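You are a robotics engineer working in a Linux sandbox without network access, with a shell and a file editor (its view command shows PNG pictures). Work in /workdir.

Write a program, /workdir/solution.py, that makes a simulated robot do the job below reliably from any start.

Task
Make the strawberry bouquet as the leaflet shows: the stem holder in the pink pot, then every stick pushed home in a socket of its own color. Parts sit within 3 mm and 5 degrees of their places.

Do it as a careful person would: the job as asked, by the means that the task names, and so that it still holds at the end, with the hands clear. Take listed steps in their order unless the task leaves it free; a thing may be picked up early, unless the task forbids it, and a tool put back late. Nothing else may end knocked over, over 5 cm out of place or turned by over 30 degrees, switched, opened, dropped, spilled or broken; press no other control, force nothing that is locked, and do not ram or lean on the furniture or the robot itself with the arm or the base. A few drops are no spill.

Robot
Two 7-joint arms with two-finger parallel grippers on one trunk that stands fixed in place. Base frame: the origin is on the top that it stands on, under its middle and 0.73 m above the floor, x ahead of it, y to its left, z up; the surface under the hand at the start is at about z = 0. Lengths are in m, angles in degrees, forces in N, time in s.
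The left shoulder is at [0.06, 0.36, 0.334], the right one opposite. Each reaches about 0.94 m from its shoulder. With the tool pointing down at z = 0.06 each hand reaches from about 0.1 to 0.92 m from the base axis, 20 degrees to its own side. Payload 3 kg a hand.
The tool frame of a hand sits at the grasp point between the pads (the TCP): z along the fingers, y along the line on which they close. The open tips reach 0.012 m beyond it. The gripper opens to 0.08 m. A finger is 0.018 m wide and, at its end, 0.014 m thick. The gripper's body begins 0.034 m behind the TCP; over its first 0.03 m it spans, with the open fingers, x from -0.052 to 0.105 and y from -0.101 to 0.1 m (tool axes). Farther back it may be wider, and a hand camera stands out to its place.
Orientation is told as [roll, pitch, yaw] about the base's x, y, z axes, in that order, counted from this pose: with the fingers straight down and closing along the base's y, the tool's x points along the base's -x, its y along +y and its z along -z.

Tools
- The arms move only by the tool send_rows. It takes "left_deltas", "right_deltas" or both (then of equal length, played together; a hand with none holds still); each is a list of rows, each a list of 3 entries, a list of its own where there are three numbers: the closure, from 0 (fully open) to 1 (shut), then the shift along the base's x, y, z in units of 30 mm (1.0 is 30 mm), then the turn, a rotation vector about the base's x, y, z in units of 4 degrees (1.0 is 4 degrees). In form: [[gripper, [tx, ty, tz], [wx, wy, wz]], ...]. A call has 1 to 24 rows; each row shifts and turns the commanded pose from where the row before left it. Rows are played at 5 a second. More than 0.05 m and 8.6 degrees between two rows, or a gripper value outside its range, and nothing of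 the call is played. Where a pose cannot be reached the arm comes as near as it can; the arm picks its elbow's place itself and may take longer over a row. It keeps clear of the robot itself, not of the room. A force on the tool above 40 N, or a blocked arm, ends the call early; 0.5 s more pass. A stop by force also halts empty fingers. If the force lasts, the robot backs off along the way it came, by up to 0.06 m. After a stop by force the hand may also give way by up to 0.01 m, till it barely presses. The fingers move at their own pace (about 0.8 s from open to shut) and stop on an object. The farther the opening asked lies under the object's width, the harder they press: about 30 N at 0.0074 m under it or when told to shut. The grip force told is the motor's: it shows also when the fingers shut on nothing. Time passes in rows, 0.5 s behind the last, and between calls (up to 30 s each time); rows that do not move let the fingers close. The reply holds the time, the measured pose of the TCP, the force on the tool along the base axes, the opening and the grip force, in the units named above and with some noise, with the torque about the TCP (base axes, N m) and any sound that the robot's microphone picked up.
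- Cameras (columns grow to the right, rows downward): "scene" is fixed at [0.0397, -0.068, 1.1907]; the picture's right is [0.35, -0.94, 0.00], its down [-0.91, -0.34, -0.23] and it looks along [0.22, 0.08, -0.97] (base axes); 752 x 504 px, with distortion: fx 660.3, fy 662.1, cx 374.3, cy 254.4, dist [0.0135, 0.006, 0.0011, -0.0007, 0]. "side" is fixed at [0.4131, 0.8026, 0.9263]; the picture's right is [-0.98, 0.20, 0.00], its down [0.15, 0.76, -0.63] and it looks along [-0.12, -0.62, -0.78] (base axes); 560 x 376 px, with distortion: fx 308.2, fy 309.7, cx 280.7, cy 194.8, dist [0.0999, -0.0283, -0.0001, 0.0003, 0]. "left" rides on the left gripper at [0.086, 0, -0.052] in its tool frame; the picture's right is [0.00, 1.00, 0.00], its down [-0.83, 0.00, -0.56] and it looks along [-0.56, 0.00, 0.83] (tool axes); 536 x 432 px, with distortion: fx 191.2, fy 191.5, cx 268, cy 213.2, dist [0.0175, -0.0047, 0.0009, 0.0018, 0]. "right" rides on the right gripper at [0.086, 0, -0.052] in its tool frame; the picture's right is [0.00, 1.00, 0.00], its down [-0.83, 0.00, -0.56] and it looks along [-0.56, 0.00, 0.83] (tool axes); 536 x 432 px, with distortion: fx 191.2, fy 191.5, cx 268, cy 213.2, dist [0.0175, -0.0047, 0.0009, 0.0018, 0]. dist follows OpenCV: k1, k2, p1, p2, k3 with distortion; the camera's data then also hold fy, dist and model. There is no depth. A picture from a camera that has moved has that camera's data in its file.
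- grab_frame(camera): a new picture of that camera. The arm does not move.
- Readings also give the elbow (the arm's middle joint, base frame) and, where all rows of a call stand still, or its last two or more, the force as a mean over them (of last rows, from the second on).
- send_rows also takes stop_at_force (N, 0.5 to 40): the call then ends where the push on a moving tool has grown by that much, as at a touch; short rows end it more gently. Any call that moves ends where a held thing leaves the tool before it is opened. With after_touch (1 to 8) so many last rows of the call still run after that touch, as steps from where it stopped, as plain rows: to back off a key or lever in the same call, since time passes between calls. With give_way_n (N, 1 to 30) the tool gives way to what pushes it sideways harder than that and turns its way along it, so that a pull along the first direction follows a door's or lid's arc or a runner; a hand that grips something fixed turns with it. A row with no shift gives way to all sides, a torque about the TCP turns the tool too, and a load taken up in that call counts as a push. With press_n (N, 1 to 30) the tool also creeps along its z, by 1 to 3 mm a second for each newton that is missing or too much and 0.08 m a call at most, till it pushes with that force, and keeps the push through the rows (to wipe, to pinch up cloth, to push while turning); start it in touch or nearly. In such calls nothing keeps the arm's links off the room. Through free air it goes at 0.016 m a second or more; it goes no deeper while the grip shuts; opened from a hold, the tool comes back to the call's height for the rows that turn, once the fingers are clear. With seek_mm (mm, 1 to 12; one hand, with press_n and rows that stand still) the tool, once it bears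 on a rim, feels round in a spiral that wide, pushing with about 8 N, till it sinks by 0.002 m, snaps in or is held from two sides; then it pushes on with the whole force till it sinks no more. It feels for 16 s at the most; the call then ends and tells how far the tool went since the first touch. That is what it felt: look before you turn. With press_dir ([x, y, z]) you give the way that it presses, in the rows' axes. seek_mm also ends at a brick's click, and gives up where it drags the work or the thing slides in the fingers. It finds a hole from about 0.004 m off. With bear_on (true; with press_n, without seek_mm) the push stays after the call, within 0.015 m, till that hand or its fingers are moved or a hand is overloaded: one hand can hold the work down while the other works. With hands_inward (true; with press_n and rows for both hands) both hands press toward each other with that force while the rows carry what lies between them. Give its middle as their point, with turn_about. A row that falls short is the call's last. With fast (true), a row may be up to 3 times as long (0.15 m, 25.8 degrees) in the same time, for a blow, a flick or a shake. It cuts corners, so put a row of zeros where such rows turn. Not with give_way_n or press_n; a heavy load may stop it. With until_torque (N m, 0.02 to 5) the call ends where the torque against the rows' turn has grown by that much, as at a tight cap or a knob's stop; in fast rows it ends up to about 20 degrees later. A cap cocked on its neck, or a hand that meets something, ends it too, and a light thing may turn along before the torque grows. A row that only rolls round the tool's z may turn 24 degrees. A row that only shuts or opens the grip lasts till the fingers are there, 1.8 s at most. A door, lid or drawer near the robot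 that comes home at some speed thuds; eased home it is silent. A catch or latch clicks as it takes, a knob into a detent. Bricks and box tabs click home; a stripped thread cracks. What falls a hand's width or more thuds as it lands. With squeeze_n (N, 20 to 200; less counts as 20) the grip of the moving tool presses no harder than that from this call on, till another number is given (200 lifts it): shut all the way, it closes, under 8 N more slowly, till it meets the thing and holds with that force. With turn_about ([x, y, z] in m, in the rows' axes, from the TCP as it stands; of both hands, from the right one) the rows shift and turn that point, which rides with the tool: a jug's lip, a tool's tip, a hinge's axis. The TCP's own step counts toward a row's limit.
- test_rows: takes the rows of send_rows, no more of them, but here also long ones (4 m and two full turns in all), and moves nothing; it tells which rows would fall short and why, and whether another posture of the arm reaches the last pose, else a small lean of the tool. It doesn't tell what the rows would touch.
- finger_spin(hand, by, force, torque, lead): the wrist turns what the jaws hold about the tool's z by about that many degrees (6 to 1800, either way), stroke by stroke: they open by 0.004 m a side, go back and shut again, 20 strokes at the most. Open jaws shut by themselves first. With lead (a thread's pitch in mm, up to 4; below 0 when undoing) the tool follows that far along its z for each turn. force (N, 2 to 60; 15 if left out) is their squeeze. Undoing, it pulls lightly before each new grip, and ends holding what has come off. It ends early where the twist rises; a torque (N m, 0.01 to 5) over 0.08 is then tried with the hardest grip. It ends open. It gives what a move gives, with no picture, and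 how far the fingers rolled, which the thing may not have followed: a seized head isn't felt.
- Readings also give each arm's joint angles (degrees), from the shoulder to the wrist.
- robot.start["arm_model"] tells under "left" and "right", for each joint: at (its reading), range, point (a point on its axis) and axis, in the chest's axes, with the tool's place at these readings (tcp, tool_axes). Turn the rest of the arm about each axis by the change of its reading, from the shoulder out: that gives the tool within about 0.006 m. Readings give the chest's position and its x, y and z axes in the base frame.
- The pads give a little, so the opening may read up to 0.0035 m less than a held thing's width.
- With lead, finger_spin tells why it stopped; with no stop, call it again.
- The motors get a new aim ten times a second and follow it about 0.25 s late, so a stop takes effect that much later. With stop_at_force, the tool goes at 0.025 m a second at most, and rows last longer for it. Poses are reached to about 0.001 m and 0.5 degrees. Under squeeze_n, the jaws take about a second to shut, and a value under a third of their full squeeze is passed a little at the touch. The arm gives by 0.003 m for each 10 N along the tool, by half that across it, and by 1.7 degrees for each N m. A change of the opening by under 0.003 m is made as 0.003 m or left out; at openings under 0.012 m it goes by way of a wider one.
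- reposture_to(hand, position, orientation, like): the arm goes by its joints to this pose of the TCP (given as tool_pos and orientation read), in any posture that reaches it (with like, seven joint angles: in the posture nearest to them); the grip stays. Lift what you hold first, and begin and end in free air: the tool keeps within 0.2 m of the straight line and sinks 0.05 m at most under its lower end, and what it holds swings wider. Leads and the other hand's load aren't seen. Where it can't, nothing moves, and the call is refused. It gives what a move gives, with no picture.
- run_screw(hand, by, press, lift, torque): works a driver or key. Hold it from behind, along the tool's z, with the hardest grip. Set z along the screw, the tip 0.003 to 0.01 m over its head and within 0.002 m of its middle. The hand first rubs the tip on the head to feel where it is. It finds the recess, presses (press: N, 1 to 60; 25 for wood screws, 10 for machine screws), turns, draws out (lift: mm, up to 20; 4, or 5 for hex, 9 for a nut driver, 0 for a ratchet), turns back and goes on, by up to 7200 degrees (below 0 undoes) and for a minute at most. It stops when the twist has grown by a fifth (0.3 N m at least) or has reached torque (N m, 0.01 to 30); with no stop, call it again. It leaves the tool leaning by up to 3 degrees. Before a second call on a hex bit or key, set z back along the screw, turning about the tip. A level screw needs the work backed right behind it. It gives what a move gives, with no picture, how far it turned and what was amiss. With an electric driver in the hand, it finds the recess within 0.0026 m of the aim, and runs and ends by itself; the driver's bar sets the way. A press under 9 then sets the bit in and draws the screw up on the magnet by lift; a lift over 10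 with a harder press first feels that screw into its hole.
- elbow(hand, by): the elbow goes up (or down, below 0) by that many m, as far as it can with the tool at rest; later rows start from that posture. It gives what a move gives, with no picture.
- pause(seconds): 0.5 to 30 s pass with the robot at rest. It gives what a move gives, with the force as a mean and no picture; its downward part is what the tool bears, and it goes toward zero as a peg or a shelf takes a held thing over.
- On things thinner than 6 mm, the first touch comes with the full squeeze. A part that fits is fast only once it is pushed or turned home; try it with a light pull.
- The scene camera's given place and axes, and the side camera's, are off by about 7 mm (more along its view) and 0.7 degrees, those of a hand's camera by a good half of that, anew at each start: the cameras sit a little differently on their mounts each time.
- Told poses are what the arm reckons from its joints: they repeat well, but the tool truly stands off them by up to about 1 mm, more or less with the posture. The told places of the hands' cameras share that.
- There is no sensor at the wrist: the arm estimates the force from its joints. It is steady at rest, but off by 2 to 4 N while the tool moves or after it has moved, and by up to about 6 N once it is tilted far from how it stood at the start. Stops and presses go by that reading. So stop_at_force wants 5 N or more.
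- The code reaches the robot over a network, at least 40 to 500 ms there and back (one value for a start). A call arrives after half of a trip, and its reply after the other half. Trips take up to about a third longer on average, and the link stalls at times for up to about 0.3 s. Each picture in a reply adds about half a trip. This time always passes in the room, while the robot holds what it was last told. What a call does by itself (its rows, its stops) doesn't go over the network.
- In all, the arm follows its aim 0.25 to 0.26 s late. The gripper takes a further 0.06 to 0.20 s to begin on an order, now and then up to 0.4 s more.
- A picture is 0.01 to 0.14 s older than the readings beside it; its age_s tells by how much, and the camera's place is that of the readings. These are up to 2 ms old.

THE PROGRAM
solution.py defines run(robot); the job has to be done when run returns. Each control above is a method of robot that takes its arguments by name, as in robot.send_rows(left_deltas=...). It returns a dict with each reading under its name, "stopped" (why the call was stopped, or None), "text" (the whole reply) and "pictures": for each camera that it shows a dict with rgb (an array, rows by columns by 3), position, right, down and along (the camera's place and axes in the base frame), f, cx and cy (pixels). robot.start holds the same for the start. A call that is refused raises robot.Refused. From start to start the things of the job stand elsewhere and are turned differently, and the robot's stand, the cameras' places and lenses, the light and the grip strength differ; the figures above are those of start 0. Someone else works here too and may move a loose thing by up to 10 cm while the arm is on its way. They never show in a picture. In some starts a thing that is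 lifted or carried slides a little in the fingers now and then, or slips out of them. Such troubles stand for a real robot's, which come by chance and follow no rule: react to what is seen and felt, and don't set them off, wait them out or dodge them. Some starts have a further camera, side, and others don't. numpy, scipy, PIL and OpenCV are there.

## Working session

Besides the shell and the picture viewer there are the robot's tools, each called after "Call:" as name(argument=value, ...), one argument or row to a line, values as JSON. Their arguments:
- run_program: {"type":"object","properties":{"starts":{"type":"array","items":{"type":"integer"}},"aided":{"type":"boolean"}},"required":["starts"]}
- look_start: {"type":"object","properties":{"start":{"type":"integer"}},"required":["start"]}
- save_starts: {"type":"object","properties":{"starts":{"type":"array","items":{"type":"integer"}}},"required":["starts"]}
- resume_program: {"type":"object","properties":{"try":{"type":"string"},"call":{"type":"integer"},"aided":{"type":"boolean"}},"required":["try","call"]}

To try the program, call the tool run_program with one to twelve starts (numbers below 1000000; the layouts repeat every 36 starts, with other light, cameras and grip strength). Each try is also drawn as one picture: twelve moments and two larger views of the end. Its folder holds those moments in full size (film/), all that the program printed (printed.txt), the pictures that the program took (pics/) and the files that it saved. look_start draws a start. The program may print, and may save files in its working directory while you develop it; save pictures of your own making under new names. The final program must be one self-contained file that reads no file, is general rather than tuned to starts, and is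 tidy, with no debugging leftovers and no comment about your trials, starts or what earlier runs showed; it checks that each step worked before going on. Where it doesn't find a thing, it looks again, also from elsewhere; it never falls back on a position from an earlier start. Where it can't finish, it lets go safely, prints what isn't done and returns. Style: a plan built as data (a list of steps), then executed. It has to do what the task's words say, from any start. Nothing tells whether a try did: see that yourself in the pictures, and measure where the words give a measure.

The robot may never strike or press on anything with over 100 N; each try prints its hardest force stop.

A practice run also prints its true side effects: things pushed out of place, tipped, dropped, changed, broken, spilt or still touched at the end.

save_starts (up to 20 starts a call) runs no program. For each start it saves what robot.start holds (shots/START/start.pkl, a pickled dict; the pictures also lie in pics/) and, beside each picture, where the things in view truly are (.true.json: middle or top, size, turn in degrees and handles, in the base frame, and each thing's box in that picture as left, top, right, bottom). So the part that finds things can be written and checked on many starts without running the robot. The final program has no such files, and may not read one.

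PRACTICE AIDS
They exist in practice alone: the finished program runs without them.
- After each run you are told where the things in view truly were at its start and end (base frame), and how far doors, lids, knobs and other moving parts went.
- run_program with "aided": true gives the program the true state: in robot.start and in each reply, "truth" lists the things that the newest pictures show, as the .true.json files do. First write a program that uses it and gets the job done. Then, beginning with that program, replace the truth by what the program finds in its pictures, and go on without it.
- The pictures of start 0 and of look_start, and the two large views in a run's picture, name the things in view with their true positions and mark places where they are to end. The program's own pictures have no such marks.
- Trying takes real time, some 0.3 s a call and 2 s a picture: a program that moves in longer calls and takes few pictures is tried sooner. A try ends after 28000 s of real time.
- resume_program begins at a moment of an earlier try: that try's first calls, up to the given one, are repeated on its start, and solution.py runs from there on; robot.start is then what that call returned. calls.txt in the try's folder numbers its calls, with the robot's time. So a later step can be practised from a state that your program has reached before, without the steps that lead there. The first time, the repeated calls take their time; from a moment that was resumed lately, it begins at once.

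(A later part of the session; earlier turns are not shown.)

```bash
cd /workdir && cat src/h_plan.py
```

```text
# ---------------------------------------------------------------------------- ways to do things

RUN_UP = 70 * MM  # straight part before a grasp
BACK_OFF = 38 * MM  # straight part after letting go
STAGING = 12 * MM  # height of a stick's tip over its socket where the straight part begins
LIFT = 0.11
RELEASE = 7 * MM  # how far each finger moves to let go in free air
PLANTING_ANGLES = np.arange(-30, 61, 10) * DEG
ELBOW_ROOM, POLE_ROOM, LEAFLET_ROOM = 0.385, 0.255, 0.07  # how far from a shoulder, and so on, the pot should stand
POT_PLAY = 43 * MM  # how far the pot may be shifted for that
HAND_OVER_COST = 3.0
HIDDEN_COST = 1.5  # of a socket that the hand's camera will not see
BRUSHING_COST = 6.0  # of a way that planted sticks have to yield to
IMPOSSIBLE = 100.0  # a cost from which on a way is not taken
# A grasp is set by: distance below the head, angle of the tip from the fingers toward the camera, roll round the
# stick, skew of the pads, how far the fingers stop short, how far they stand aside, and their play on either side.
GRASP_UNITS = np.array([MM, DEG, DEG, DEG, MM, MM, MM])
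HEAD_LIMITS = np.array([[0, -115, -360, -65, 0, -3, 3.5], [0, 115, 360, 65, 7, 3, 8]]) * GRASP_UNITS
SHAFT_LIMITS = np.array([[32, -150, -360, -15, 0, -5, 4.5], [140, 150, 360, 15, 9, 5, 9]]) * GRASP_UNITS


@dataclass(eq=False)
class Grasps:
    """Tool poses in a thing's frame, one or a stack of them."""
    tool: np.ndarray
    width: np.ndarray
    opening: np.ndarray
    cost: np.ndarray
    settings: np.ndarray

    def __getitem__(self, index):
        return Grasps(*(column[index] for column in vars(self).values()))

    def __add__(self, more):
        return Grasps(*map(np.concatenate, zip(vars(self).values(), vars(more).values())))

    @property
    def on_head(self):
        return self.settings[..., 0] == 0


@dataclass(eq=False)
class Way:
    """A tool pose that a hand can get to on a straight line from a posture."""
    hand: Hand
    tool: np.ndarray
    posture: np.ndarray
    cost: float
    choice: int
    thing: Thing = None
    grasp: Grasps = None
    exit: list = None
    socket: int = None
    drags: bool = False  # the thing stays on the table

    def shift_for(self, seen):
        """How far the grasp has to shift to meet the thing where it is seen."""
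        return (seen.frame @ self.grasp.tool)[:3, 3] - self.tool[:3, 3]

    def suits(self, seen):
        return norm(self.shift_for(seen)) < 9 * MM and angle_between(seen.axis, self.thing.axis) < 9 * DEG


def stick_grasps(kind, settings):
    on_head = settings[:, :1] == 0
    settings = np.where(on_head, np.clip(settings, *HEAD_LIMITS), np.clip(settings, *SHAFT_LIMITS))
    below, angle, roll, skew, short, aside, play = settings.T
    on_head = on_head[:, 0]
    np.minimum(below, kind.length - 5 * MM, out=below)
    if kind.flat:
        roll[on_head] = np.round(roll[on_head] / (np.pi / 2)) * np.pi / 2
        skew[on_head & (np.abs(np.sin(roll)) < 0.5)] = 0
    tools = pose(np.outer(-below, EZ), spin(2, roll) @ spin(1, -angle) @ TOOL_DOWN @ spin(2, skew))
    points = place(invert(tools[on_head]), HEART if kind.flat else BERRY)
    touching = [side * points[..., 1:2] > (side * points[..., 1:2]).max(1, keepdims=True) - MM for side in (1, -1)]
    one, two = ((points * near).sum(1) / near.sum(1) for near in touching)
    middle, width = np.zeros((len(tools), 3)), np.full(len(tools), 2 * SHAFT_RADIUS)
    middle[on_head], width[on_head] = (one + two) / 2, np.ptp(points[..., 1], axis=1)
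    cost = ((below - 42 * MM) / 0.04) ** 2 + ((np.abs(angle) - np.pi / 2) / 0.7) ** 2 + (skew / 0.2) ** 2 + 0.3 * (angle < 0)
    cost[on_head] = (angle_between(one - two, EY) / 0.25) ** 4 + np.abs(skew[on_head]) + (skew[on_head] / 0.6) ** 4
    cost += tight(10 * MM - short + 2 * MM * on_head, 3 * MM) + tight(play - np.abs(aside), 3 * MM) + (aside / 0.008) ** 2
    return Grasps(tools @ pose(middle + np.outer(aside, EY) - np.outer(short, EZ)), width, width + 2 * play, cost, settings)


def rolls_of(kind, step):
    """The turns about its shaft that leave a stick looking the same."""
    return np.arange(0, 360, 180 if kind.flat else step) * DEG


def head_grasps(kind, rolls=None, plays=(5 * MM, 8 * MM)):
    rolls = rolls_of(kind, 15) if rolls is None else rolls
    return stick_grasps(kind, grid([0], PLANTING_ANGLES, rolls, [0], [4 * MM], [0], plays))


def shaft_grasps(kind):
    return stick_grasps(kind, grid(np.arange(40, kind.length / MM - 8, 15), [-110, -90, -70, 70, 90, 110],
                                   np.arange(0, 360, 15), [0], [2], [0], [9]) * GRASP_UNITS)


def holder_grasps():
    """From above, by the middle socket."""
    turns = np.arange(0, 360, 7.5) * DEG
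    return Grasps(pose(EZ * 47 * MM, spin(2, turns) @ TOOL_DOWN), *np.outer([16 * MM, 32 * MM, 0], np.ones(len(turns))),
                  np.zeros((len(turns), 7)))


def wall_grasps():
    """From above, with the pot's wall between the pads."""
    turns, sides = grid(np.arange(0, 360, 15), [0, 180]).T * DEG
    tools = pose(axes=spin(2, turns)) @ pose(np.array([0, 61, 66]) * MM, spin(0, -10 * DEG) @ spin(2, sides) @ TOOL_DOWN)
    return Grasps(tools, *np.outer([7 * MM, 26 * MM, 0], np.ones(len(tools))), np.zeros((len(tools), 7)))


def clear_of(thing, grasps):
    """Those of the grasps whose open hand comes in without touching the thing."""
    fingers, body = hand_gaps(grasps.tool, grasps.opening, thing.filling, RUN_UP)
    return grasps[(fingers > 0.5 * MM) & (body > 3 * MM)]


def backed(tools, distance=RUN_UP):
    return tools @ pose(-EZ * distance)


def along_path(path, step):
    return np.vstack([np.linspace(a, b, int(norm(b - a) / step) + 2) for a, b in zip([np.zeros(3)] + path, path)])


def tight(gap, scale):
    return 3 * np.minimum(np.exp(np.minimum(-gap / scale, 3)), 2 + np.abs(gap) / scale * 0.5)


def tightness(fingers, body):
    """A cost for small gaps of the fingers and of the gripper's body."""
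    return tight(fingers, 3 * MM) + tight(body, 6 * MM) + IMPOSSIBLE * ((fingers < MM) | (body < 2 * MM))


def cost_of(way):
    return way.cost if way else IMPOSSIBLE


def cheapest(ways):
    return min(ways, key=cost_of, default=None)


def thinned(costs):
    """The possible choices, cheapest first, and ever fewer of the dearer ones."""
    order = np.argsort(costs)[:(costs < IMPOSSIBLE).sum()]
    ranks = np.unique((1.02 ** np.arange(400) - 1) // 0.02).astype(int)
    return order[ranks[ranks < len(order)]]


def clear_paths(thing, others, paths):
    """Those of the paths (lists of shifts) on which the thing moves none of the others."""
    own = thing.balls()
    near = [some[norm(some[:, :3] - thing.position) < 0.25] for some in (other.balls() for other in others)]
    trees = [(cKDTree(some[:, :3]), np.append(some[:, 3], 0)) for some in near if len(some)]

    def gap(shifts, tree, radii):
        distance, index = tree.query(own[:, :3] + shifts[:, None], distance_upper_bound=0.06)
        return (distance - radii[index] - own[:, 3]).min()

    allowed = [min(gap(np.zeros((1, 3)), *tree), MM) - 1.5 * MM for tree in trees]
    return (path for path in paths if all(gap(along_path(path, 2 * MM), *tree) > least for tree, least in zip(trees, allowed)))


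def bearings(thing, turns):
    """Level directions, in degrees from that of a lying stick."""
    ahead = unit(across(thing.axis, EZ)) if thing.kind else thing.frame[:3, 0]
    return spin(2, np.array(turns) * DEG) @ ahead


def exits(thing, others):
    """A few paths that take the thing out of its place."""
    if thing.kind and thing.standing:
        return [[thing.axis * LIFT]]
    paths = [[EZ * LIFT]] + [[(way + EZ * rise) * length, way * length + EZ * LIFT] for length in (0.02, 0.045, 0.08)
                             for rise in (1, 0.15) for way in bearings(thing, (0, 90, -90, 180, 45, -45, 135, -135))]
    return list(itertools.islice(clear_paths(thing, others, paths), 4))


def fingertip_holds(stick):
    """Grasps that only rest the ends of both fingers on a lying stick's head."""
    height, opening = np.array((7, 6) if stick.kind.flat else (16, 24)) * MM
    turns, leans = grid(np.arange(0, 360, 15), np.arange(-30, 31, 10)).T * DEG
    tools = pose(stick.position + EZ * height, spin(2, turns) @ spin(1, leans) @ TOOL_DOWN)
    lowest_edge = np.outer(-np.sign(tools[:, 2, 0].round(2)) * FINGER_BOXES[0, 1], EX) + EZ * FINGER_BOXES[0, 5]
    opening = np.full(len(tools), opening)
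    return Grasps(invert(stick.frame) @ tools @ pose(-lowest_edge), opening, opening, 2 * np.abs(leans), np.zeros((len(tools), 7)))


def anyhow(hand, grasps):
    return 0.0


def for_laying_down(hand, grasps):
    """Only a stick that is held from its side can be laid down."""
    return IMPOSSIBLE * (np.abs(np.abs(grasps.settings[:, 1]) - np.pi / 2) > 50 * DEG)


class Planner:
    """Looks for ways on the model of the table, with the idle arm at rest."""

    def __init__(self, table, hands, shunned):
        self.table, self.hands, self.shunned = table, hands, shunned

    def among(self, sticks):
        """A planner for the same table with just these sticks on it."""
        table = copy.copy(self.table)
        table.sticks = sticks
        return Planner(table, self.hands, self.shunned)

    def without(self, *gone):
        return self.among([stick for stick in self.table.sticks if stick not in gone])

    def clearance(self, hand, things, held=None):
        idle = self.hands[OTHER[hand.name]].arm
        return Clearance(hand.arm, self.table, things, 0.05, idle.balls(rest_posture(idle), 0.05), held)

    def clearances(self, things):
        """The clearance of each hand's arm, and that of a gripper on its own."""
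        return ({hand: self.clearance(hand, things) for hand in self.hands.values()},
                Clearance(None, self.table, things, 0, np.vstack([hand.arm.foot for hand in self.hands.values()])))

    def best_way(self, hand, clear, tools, costs, moves):
        """The cheapest of the tool poses from which the arm can make moves(choice).

        These are lists of poses; the first list leads, backwards, to where the approach begins.
        """
        for tool in self.shunned:
            costs = costs + 5 * np.exp(-(norm(tools[:, :3, 3] - tool[:3, 3]) / 0.015) ** 2
                                       - ((tools[:, :3, :3] - tool[:3, :3]) ** 2).sum((1, 2)) / 0.4)
        order, best = thinned(costs), None
        for batch in np.array_split(order, len(order) // 30 + 1):
            if len(batch) == 0 or costs[batch[0]] + 0.3 > cost_of(best):
                break
            index, postures, strain = clear.postures_for(tools[batch])
            totals = costs[batch[index]] + 0.6 * strain
            for i in np.argsort(totals)[:40]:
                choice = batch[index[i]]
                if totals[i] > cost_of(best):
                    break
                trails = [hand.arm.follow(postures[i], *move, step=0.02) for move in moves(choice)]
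                if trails and all(trail is not None for trail in trails) and clear.links(np.vstack(trails)).min() > -3 * MM:
                    best = Way(hand, tools[choice], trails[0][-1], totals[i], choice)
        return best

    def pick(self, thing, going_on):
        """The best way to pick the thing up, or None.  going_on(hand, grasps) is the cost of what follows."""
        paths = exits(thing, self.table.things(thing))
        if not paths:
            return None
        clear, room = self.clearances(self.table.obstacles(thing))

        def rated(grasps):
            grasps = clear_of(thing, grasps[(thing.frame @ grasps.tool)[:, 2, 2] < -0.25])
            tools = thing.frame @ grasps.tool
            gaps = room.hand(tools, grasps.opening, RUN_UP, grasps.width)
            return replace(grasps, cost=grasps.cost + 0.7 * (1 + tools[:, 2, 2]) + tightness(*gaps))

        def best_of(grasps):
            tools = thing.frame @ grasps.tool

            @cache
            def exit_for(choice):
                return next((path for path in paths if tightness(*room.hand(
                    shifted(tools[choice], along_path(path, 8 * MM)), grasps.width[choice])).max() < IMPOSSIBLE), None)

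            def moves(choice):
                path = exit_for(choice)
                return [[backed(tools[choice])], shifted(tools[choice], np.array(path))] if path else []

            way = cheapest([self.best_way(hand, clear[hand], tools, grasps.cost + going_on(hand, grasps), moves)
                            for hand in clear])
            return way and replace(way, thing=thing, grasp=grasps[way.choice], exit=exit_for(way.choice))

        if not thing.kind:
            return best_of(rated(holder_grasps()))
        grasps = rated(head_grasps(thing.kind) + shaft_grasps(thing.kind))
        found = best_of(grasps)
        if found and found.grasp.cost < 2.5:
            return found
        for limits in (HEAD_LIMITS, SHAFT_LIMITS):
            some = rated(stick_grasps(thing.kind, self.grasps_from_above(thing, limits, 1500)))
            for spread in (0.4, 0.25, 0.15, 0.1):
                luck = RANDOM.gumbel(0, 8 * spread, len(some.cost))
                seeds = np.repeat(some.settings[np.argsort(some.cost % IMPOSSIBLE - luck)[:80]], 6, 0)
                noise = RANDOM.normal(0, spread, seeds.shape) * [30, 20, 20, 30, 5, 5, 4] * GRASP_UNITS
                some += rated(stick_grasps(thing.kind, seeds + noise * (limits[0] < limits[1])))
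            grasps += some
        return best_of(grasps)

    def slide(self, thing, grasps, costs, shift):
        """The best way to shift the thing along the table with one of the grasps, or None."""
        clear, room = self.clearances(self.table.obstacles(thing))
        tools = thing.frame @ grasps.tool
        ends = shifted(tools, shift)
        costs = costs + np.max([tightness(*room.hand(shifted(tools, step), grasps.opening, RUN_UP))
                                for step in along_path([shift], 0.015)], 0)
        way = cheapest([self.best_way(hand, clear[hand], tools, costs, lambda choice: (
            [backed(tools[choice])], [ends[choice], backed(ends[choice])])) for hand in clear])
        return way and replace(way, thing=thing, grasp=grasps[way.choice], exit=[shift], drags=True)

    def drag(self, stick, going_on):
        """The best way to press on a lying stick's head and slide it to where it is easier to pick up, or None."""
        if not stick.kind or stick.standing:
            return None
        grasps, ways = fingertip_holds(stick), []
        paths = [[way * length] for length in (0.04, 0.08, 0.12) for way in bearings(stick, np.arange(0, 360, 22.5))]
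        for (shift,) in clear_paths(stick, self.table.things(stick), paths):
            would_roll = (np.abs((stick.frame @ grasps.tool)[:, :3, 1] @ unit(shift)) < 0.85) & (not stick.kind.flat)
            way = self.slide(stick, grasps, grasps.cost + 30 * norm(shift) + IMPOSSIBLE * would_roll, shift)
            if cost_of(way) < cost_of(cheapest(ways)):
< truncated lines 313-322 >
...nd) > KINDS.index(stick.kind)]
        return cost_of(self.among(staying + self.table.bouquet(kinds)).pick(stick, going_on))

    def most_pressing(self, things, going_on):
        """The way to pick one of the things that is easy now, or that will only get harder; or None."""
        def rank(way):
            stick = way.thing
            if not (stick.kind and self.near_pot(stick) and len(ways) > 1):
                return way.cost
            return 2 * way.cost - min(self.later(stick, KINDS[:KINDS.index(stick.kind) + 1], going_on), way.cost + 15)
        ways = list(filter(None, (self.pick(thing, going_on) for thing in things)))
        return min(ways, key=rank, default=None)

    def toward(self, things, going_on):
        """The next move toward having one of the things in hand: to pick it, to drag it or to pick another; or None."""
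        return (self.most_pressing(things, going_on) or cheapest([self.drag(thing, going_on) for thing in things])
                or self.blocker(things, going_on))

    def fenced_in(self, kind):
        """The way to move a stick of a later kind that this kind would put out of reach, or None."""
        rank = KINDS.index(kind)
        for stick in self.table.waiting():
            if KINDS.index(stick.kind) > rank and self.near_pot(stick):
                later = self.later(stick, KINDS[:rank + 1], anyhow)
                way = self.pick(stick, for_laying_down) if later > 12 else None
                if way is None and later == IMPOSSIBLE:
                    way = self.toward([stick], anyhow)
                if cost_of(way) < later - 5:
                    return way
        return None

    def blocker(self, things, going_on):
        """The way to pick a stick that lies in the way of one of the things, or None."""
        def distance(stick):
            return min(ball_gap(stick.balls()[None], thing.balls())[0] for thing in things)

        def frees(gone):
            planner = self.without(*gone)
            return any(planner.pick(thing, going_on) for thing in things) or any(planner.drag(thing, going_on) for thing in things)

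        near = sorted((stick for stick in self.table.waiting() if stick not in things and distance(stick) < 0.15), key=distance)[:8]
        if not frees(near):
            return None
        for stick in near[::-1]:
            if frees([other for other in near if other is not stick]):
                near.remove(stick)
        return cheapest([self.pick(stick, for_laying_down) or self.pick(stick, anyhow) for stick in near])

    def grasps_from_above(self, stick, limits, count):
        """Random settings for grasps that come more or less from above."""
        settings = RANDOM.uniform(limits[0], np.minimum(limits[1], [stick.kind.length] + [9] * 6), (count, 7))
        up, side = stick.frame[2, :3], RANDOM.choice([-1, 1], count)
        lean = RANDOM.normal(0, 1, (2, count)) * RANDOM.choice([4, 12, 30], (2, count)) * DEG
        settings[:, 1] = side * (np.arccos(up[2]) + lean[0])
        settings[:, 2] = np.arctan2(-side * up[1], -side * up[0]) + lean[1]
        return settings

    @cached_property
    def planting_room(self):
        """The clearances, and that of a gripper once the planted sticks have given way to it in their sockets."""
        pressed = [stick if stick.socket is None else stick.at(self.table.home(stick.socket, -SOCKET_PLAY / 3))
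                   for stick in self.table.sticks]
        return *self.clearances(self.table.obstacles()), self.clearances(self.among(pressed).table.obstacles())[1]

    def plantings(self, socket, holds):
        """For each of the holds, a function that gives a hand's best way to put a stick home."""
        kind, home = SOCKETS[socket][0], self.table.home(socket)
        homes = home @ pose(axes=spin(2, rolls_of(kind, 7.5)))
        rise, opening = home[:3, 2] * (SOCKET_DEPTH + STAGING), kind.thickness + 10 * MM
        mouth = place(home, np.array([[0, 0, SOCKET_DEPTH - kind.length]]))
        clear, room, pressed_room = self.planting_room

        def crowding(room, tools):
            costs = tightness(*room.hand(tools, opening, BACK_OFF))
            for share in (0.5, 1):
                gaps = tightness(*room.hand(shifted(tools, rise * share), opening - 8 * MM))
                costs += np.where(gaps < IMPOSSIBLE, 0.2 * gaps, gaps)
            return costs

        for hold in holds:
            tools = homes @ invert(hold)
            costs = np.minimum(crowding(room, tools), crowding(pressed_room, tools) + BRUSHING_COST)
            eyes = place(shifted(tools, rise), CAMERA_MOUNT[None, :3, 3])
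            sight_lines = mouth + (eyes - mouth) * np.linspace(0.15, 0.8, 12)[:, None]
            costs += HIDDEN_COST * (room.to_points(sight_lines) < 3 * MM)

            def way_for(hand, tools=tools, costs=costs):
                return self.best_way(hand, clear[hand], tools, costs, lambda choice: (
                    [shifted(tools[choice], rise)], [backed(tools[choice], BACK_OFF)]))
            yield way_for

    def plant(self, hand, urgency):
        """The best way to push the held stick home, or None; urgency is a rebate for each socket."""
        ways = []
        for socket in self.table.free_sockets(hand.held.kind):
            way = next(self.plantings(socket, [hand.held.frame]))(hand)
            ways.append(way and replace(way, socket=socket, cost=way.cost - urgency.get(socket, 0)))
        return cheapest(ways)

    def draw_pot(self, places):
        """The way to draw the pot to where there is more room to work round it, near one of the places; or None."""
        pot, grasps, around = self.table.pot, wall_grasps(), rings([(POT_PLAY * share, 0) for share in (0.4, 0.7, 1)])
        goals = np.vstack([pot.position] + [spot + around for spot in places]) * [1, 1, 0]
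        shifts = goals - goals[0]
        on_the_way = [place_balls(shifted(pot.frame, shifts * share), pot.filling) for share in (0.25, 0.5, 0.75, 1)]
        to_fixed, to_any = (np.min([ball_gap(pots, some) for pots in on_the_way], 0)
                            for some in (self.table.obstacles(pot, *self.table.sticks), self.table.obstacles(pot)))
        lack = np.max([*(ELBOW_ROOM - norm((goals - hand.arm.shoulder)[:, :2]) for hand in self.hands.values()),
                       POLE_ROOM - norm(goals), LEAFLET_ROOM - ball_gap(on_the_way[-1], self.table.leaflet.balls())], 0)
        costs = ((np.maximum(lack, 0) / 0.015) ** 2 + 3 * (norm(shifts) / POT_PLAY) ** 0.3 + 0.3 * tight(to_any, 0.01)
                 + IMPOSSIBLE * (to_fixed < min(to_fixed[0], 4 * MM)))
        sides = across((pot.frame @ grasps.tool)[:, :3, 3] - pot.position, EZ)
        better = shifts[np.argsort(costs)[:(costs < costs[0]).sum()]]
        return next(filter(None, (self.slide(pot, grasps, 4 * angle_between(sides, shift), shift) for shift in better)), None)

    def holder_turn(self):
        """How to turn the holder in the pot, so that its hardest outer socket is as easy as can be."""
        holds, worst = invert(head_grasps(KINDS[-1], [0], [0]).tool), {}

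        def hardness(planner, socket, enough):
            least = IMPOSSIBLE
            for way_for in planner.plantings(socket, holds):
                least = min(least, *(cost_of(way_for(hand)) for hand in self.hands.values()))
                if least < enough:
                    break
            return least

        for turn in np.arange(0, 90, 7.5) * DEG:
            planner = self.among([])
            table = planner.table
            table.holder = make_holder(pose(table.pot.position + EZ * HOLDER_SEAT, spin(2, turn)))
            table.sticks = table.bouquet(KINDS[:-1])
            limit, worst[turn] = min(worst.values(), default=np.inf), 0
            for socket in sorted(table.free_sockets(KINDS[-1]), key=lambda socket: table.home(socket)[0, 3]):
                if worst[turn] < limit:
                    worst[turn] = max(worst[turn], hardness(planner, socket, max(worst[turn], 1.5)))
        return min(worst, key=worst.get)

    def seat(self, hand):
        """The best way to set the held holder into the pot, or None."""
        seats = pose(self.table.pot.position + EZ * HOLDER_SEAT, spin(2, self.holder_turn() + np.arange(4) * np.pi / 2))
        tools, clear = seats @ invert(hand.held.frame), self.clearance(hand, self.table.obstacles())
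        return self.best_way(hand, clear, tools, tightness(*clear.hand(tools, 0.03, RUN_UP)),
                             lambda choice: [[shifted(tools[choice], EZ * RUN_UP)]])

    def lay_down(self, hand, slope, count=6000):
        """The best way to put the held thing on a free spot of the table, a stick at most at this slope; or None."""
        table, thing, uniform = self.table, hand.held, RANDOM.uniform
        spots = table.middle + uniform([0.17, -0.46, 0], [0.46, 0.5, 0], (count, 3))
        lean = np.pi / 2 + uniform(-slope, slope, count) if thing.kind else np.zeros(count)
        tools = pose(spots, spin(2, uniform(0, 7, count)) @ spin(1, lean) @ spin(2, uniform(0, 7, count))) @ invert(thing.frame)
        tools = tools[tools[:, 2, 2] < -0.55][:1200]
        if len(tools) == 0:
            return None
        load, fingers = place_balls(tools, thing.balls()), place(tools, both_fingers(FINGER_CORNERS, hand.opening))
        lowest = np.minimum((load[..., 2] - load[..., 3]).min(1), fingers[..., 2].min(1) - MM)
        tools = shifted(tools, np.outer(MM - lowest, EZ))
        load, middles = place_balls(tools, thing.balls()), (tools @ thing.frame)[:, :3, 3]
        clear = self.clearance(hand, table.obstacles())
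        room, from_pot = clear.to_things(load), norm(load[..., :2] - table.pot.position[:2]).min(1)
        costs = (middles[:, 2] / (4 * MM) + 2 * tools[:, 2, 2] + tight(room - 0.02, 0.012) + IMPOSSIBLE * (room < 4 * MM)
                 + tight(from_pot - 0.17, 0.02) + tight(ball_gap(load, np.vstack([clear.bulky, hand.arm.foot])) - 0.04, 0.02)
                 + tightness(np.ones(len(tools)), clear.hand(tools, hand.opening + 0.014, RUN_UP)[1]))
        return self.best_way(hand, clear, tools, costs, lambda choice: (
            [shifted(tools[choice], EZ * RUN_UP)], [backed(tools[choice], BACK_OFF)]))

    def hand_over(self, giver, going_on, count=5000):
        """The best ways for the giver and for the other hand to meet, or None."""
        taker, stick = self.hands[OTHER[giver.name]], giver.held
        grasps = clear_of(stick, head_grasps(stick.kind, plays=[8 * MM]) + shaft_grasps(stick.kind))
        takes = stick.frame @ grasps.tool
        swept = place_balls(backed(pose(), np.array([[0], [0.025], [0.05]])), hand_balls(giver.opening + 2 * RELEASE))
        gaps = hand_gaps(takes, grasps.opening, np.vstack([hand_balls(giver.opening), *swept]), RUN_UP, grasps.width)
        costs = (grasps.cost + going_on(taker, grasps) + tightness(gaps[0] - MM, gaps[1] - 4 * MM) + 0.5 * takes[:, 2, 0])
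        choices = RANDOM.choice(np.argsort(costs)[:60], count)
        choices = choices[costs[choices] < IMPOSSIBLE]
        gives = pose(axes=Rotation.from_quat(RANDOM.normal(size=(len(choices), 4))).as_matrix())
        meetings = self.table.middle * [1, 0.5, 0] + RANDOM.uniform([0.32, -0.12, 0.26], [0.5, 0.12, 0.4], (len(choices), 3))
        gives = shifted(gives, meetings - (gives @ stick.frame)[:, :3, 3])
        tools = {giver: gives, taker: gives @ takes[choices]}
        costs = costs[choices] + sum(2 * (1 - tools[hand][:, :3, 2] @ unit([0.2, -hand.arm.shoulder[1], -0.4] * np.array([0.4, 1, 1])))
                                     for hand in tools)
        ground = backdrop(place(backed(tools[taker]), CAMERA_MOUNT[None, :3, 3])[:, 0], meetings)
        costs += HIDDEN_COST * ~(self.table.inside(ground, 0.03) & (np.abs(ground[:, 0] - self.table.middle[0] - 0.25) < 0.25))
        some = np.argsort(costs)[:400]
        things, postures, clear = self.table.obstacles(), {}, {}
        for hand in tools:
            if len(some) == 0:
                return None
            clear[hand] = self.clearance(hand, things, stick.balls() if hand is giver else None)
            gap = np.min([*clear[hand].hand(tools[hand][some], 0.05, RUN_UP), clear[hand].load(tools[hand][some])], 0)
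            some = some[gap > 0.02]
            index, found, strain = clear[hand].postures_for(tools[hand][some], most=1)
            order = np.argsort(-strain)
            postures[hand] = dict(zip(some[index[order]], zip(found[order], strain[order])))
            some = some[np.unique(index)]
        totals = {i: costs[i] + 0.6 * sum(postures[hand][i][1] for hand in tools) for i in some}
        for i in sorted(totals, key=totals.get):
            trails = {hand: hand.arm.follow(postures[hand][i][0], backed(tools[hand][i]), step=0.02) for hand in tools}
            if any(trail is None or clear[hand].links(trail).min() < 0 for hand, trail in trails.items()):
                continue
            if all(ball_gap(hand.arm.link_balls(hand.arm.frames(trails[hand])),
                            other.arm.balls(trails[other][0], 0.05)).min() > 0.02 for hand, other in (tools, list(tools)[::-1])):
                return (Way(giver, tools[giver][i], trails[giver][0], totals[i], i),
                        Way(taker, tools[taker][i], trails[taker][-1], totals[i], i, grasp=grasps[choices[i]]))
        return None


class Outlook:
    """What it will cost to get a stick of one kind home, by the hand that has it and by how it holds it."""

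    def __init__(self, planner, kind):
        hands, sockets = list(planner.hands.values()), planner.table.free_sockets(kind)
        holds = invert(head_grasps(kind, [0], [0]).tool)
        costs = np.array([[[cost_of(way_for(hand)) for hand in hands] for way_for in planner.plantings(socket, holds)]
                          for socket in sockets])
        # The hardest sockets come first, while they have the fewest neighbours.
        rebates = 1.5 * np.minimum(costs.min((1, 2)), 12)
        costs = np.where(costs < IMPOSSIBLE, costs - rebates[:, None, None], 2 * IMPOSSIBLE).min(0)
        self.kind, self.possible = kind, costs.min() < IMPOSSIBLE
        self.urgency = dict(zip(sockets, rebates + costs.min()))
        self.direct = {hand.name: costs[:, i] - costs.min() for i, hand in enumerate(hands)}

    def handing_on(self, hand, on_head):
        """The cost if the stick has to change hands first."""
        own, other = self.direct[hand.name].min(), self.direct[OTHER[hand.name]].min()
        return np.minimum(own + 2 * HAND_OVER_COST, other + np.where(on_head, 3, 1) * HAND_OVER_COST)

    def going_on(self, hand, grasps):
        _, angle, roll, skew = grasps.settings.T[:4]
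        straight = grasps.on_head & (np.abs(skew) < 12 * DEG) & (np.abs(np.sin(roll)) * self.kind.flat < 0.5)
        direct = np.interp(angle * 0.999, PLANTING_ANGLES, self.direct[hand.name], IMPOSSIBLE, IMPOSSIBLE)
        return np.minimum(np.where(straight, direct, IMPOSSIBLE), self.handing_on(hand, grasps.on_head))
```

```bash
cd /workdir && sed -n 1,157p src/a_geom.py | grep -n "def ball_gap" -A16; grep -n "def hand_gaps" -B22 -A32 src/b_arm.py; sed -n 308,326p src/h_plan.py
```

```text
143:def ball_gap(these, those):
144-    """Least distance from each set of balls (M, K, 4) to the balls (N, 4) or (M, N, 4)."""
145-    a, b = these[..., :3], those[..., :3]
146-    squared = (a * a).sum(-1)[..., None] + (b * b).sum(-1)[..., None, :] - 2 * a @ np.swapaxes(b, -1, -2)
147-    gaps = np.sqrt(np.maximum(squared, 0)) - these[..., 3:] - those[..., None, :, 3]
148-    return gaps.min((-1, -2), initial=1.0)
149-
150-
151-def box_gap(x, y, z, box):
152-    """Signed distance from points to the box (x0, x1, y0, y1, z0, z1)."""
153-    d = [np.abs(v - (lo + hi) / 2) - (hi - lo) / 2 for v, lo, hi in zip((x, y, z), box[::2], box[1::2])]
154-    outside = np.sqrt(sum(np.maximum(v, 0) ** 2 for v in d))
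155-    return outside + np.minimum(np.maximum(np.maximum(d[0], d[1]), d[2]), 0)
156-
157-
23-FINGER_BOXES = np.array([[-9, 9, 0, 14, -6, 12], [-10, 10, 1, 20, -18, -6], [-11, 11, 4, 27, -36, -18]]) * MM
24-BODY_CORNERS, FINGER_CORNERS = (np.vstack([grid(box[:2], box[2:4], box[4:]) for box in boxes])
25-                                for boxes in (BODY_BOXES, FINGER_BOXES))
26-BODY_BALLS = np.vstack([
27-    balls(grid([0], span(-84, 84, 28), [-54, -80, -106]), 25), balls([[-35, 0, -58], [-35, 0, -76]], 25),
28-    balls([94, 0, -68], 23), balls([[35, 0, -95], [50, 0, -88], [65, 0, -81]], 10),
29-    balls([0, 0, -138], 52), balls([[0, -68, -140], [0, 68, -140]], 30)]) * MM
30-FINGER_BALLS = np.array([[0, 7, 4, 11], [0, 10, -8, 11], [0, 16, -20, 12], [0, 17, -30, 12]]) * MM
31-# The camera's frame (right, down, along) in the tool frame, as built.
32-CAMERA_MOUNT = pose([0.0863, 0, -0.052], spin(1, -34 * DEG) @ spin(2, 90 * DEG))
33-
34-
35-def both_fingers(points, opening):
36-    """Points or balls of one finger, for both fingers at one or more openings."""
37-    one = points + np.multiply.outer(opening, np.eye(points.shape[1])[1] / 2)[..., None, :]
38-    return np.concatenate([one, one * (1 - 2 * np.eye(points.shape[1])[1])], -2)
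39-
40-
41-def hand_balls(opening):
42-    return np.vstack([BODY_BALLS, both_fingers(FINGER_BALLS, opening)])
43-
44-
45:def hand_gaps(tools, opening, things, way_in=0.0, shut_to=None):
46-    """Least distance of the fingers and of the body from the balls, for each tool pose.
47-
48-    way_in adds the room swept while coming in along the tool's z, shut_to that swept by closing.
49-    """
50-    fingers, body = np.full((2, len(tools)), 0.04)
51-    outer, inner = (np.broadcast_to(gap, len(tools)).astype(np.float32) / 2
52-                    for gap in (opening, opening if shut_to is None else shut_to))
53-    chunk = max(1, 200000 // max(len(things), 1))
54-    for first in range(0, len(tools), chunk):
55-        local = place(invert(tools[first:first + chunk]), things[:, :3]).astype(np.float32)
56-        x, y, z = local[..., 0], np.abs(local[..., 1]), local[..., 2]
57-        reach = things[:, 3] + 0.04
58-        which, ball = np.nonzero((x > -0.053 - reach) & (x < 0.112 + reach) & (y < 0.103 + reach)
59-                                 & (z < 0.012 + reach) & (z > -0.165 - way_in - reach))
60-        x, y, z, which = x[which, ball], y[which, ball], z[which, ball], which + first
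61-        for out, boxes, low, high in ((fingers, FINGER_BOXES, inner[which], outer[which]), (body, BODY_BOXES, 0, 0)):
62-            gaps = np.min([box_gap(x, y, z, (x0, x1, y0 + low, y1 + high, z0 - way_in, z1))
63-                           for x0, x1, y0, y1, z0, z1 in boxes.tolist()], 0)
64-            np.minimum.at(out, which, gaps - things[ball, 3])
65-    return fingers, body
66-
67-
68-class Arm:
69-    """Kinematics of one arm.  Postures are in radians, with the same sense on both sides."""
70-
71-    def __init__(self, name, start):
72-        model = start["arm_model"][name]
73-        self.name = name
74-        self.sense = np.array([-1, 1, -1, 1, -1, 1, -1]) if name == "left" else np.ones(7)
75-        self.shoulder = np.array(model["point"][0]) + start["chest position"]
76-        self.low, self.high = np.sort(np.array(model["range"]) * DEG * self.sense[:, None], 1).T
77-        self.low[5] = max(self.low[5], -26 * DEG)  # bent back farther, the hand comes too near the forearm
        paths = [[way * length] for length in (0.04, 0.08, 0.12) for way in bearings(stick, np.arange(0, 360, 22.5))]
        for (shift,) in clear_paths(stick, self.table.things(stick), paths):
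            would_roll = (np.abs((stick.frame @ grasps.tool)[:, :3, 1] @ unit(shift)) < 0.85) & (not stick.kind.flat)
            way = self.slide(stick, grasps, grasps.cost + 30 * norm(shift) + IMPOSSIBLE * would_roll, shift)
            if cost_of(way) < cost_of(cheapest(ways)):
                way.cost += cost_of(self.without(stick).pick(stick.at(shifted(stick.frame, shift)), going_on))
                ways.append(way)
        return cheapest([way for way in ways if way.cost < IMPOSSIBLE])

    def near_pot(self, stick):
        return norm(stick.balls()[:, :2] - self.table.pot.position[:2]).min() < 0.19

    def later(self, stick, kinds, going_on):
        """The cost of picking the stick up when it is the last of its kind, and the bouquet has these kinds."""
        staying = [other for other in self.table.sticks if KINDS.index(other.kind) > KINDS.index(stick.kind)]
        return cost_of(self.among(staying + self.table.bouquet(kinds)).pick(stick, going_on))

    def most_pressing(self, things, going_on):
        """The way to pick one of the things that is easy now, or that will only get harder; or None."""
```

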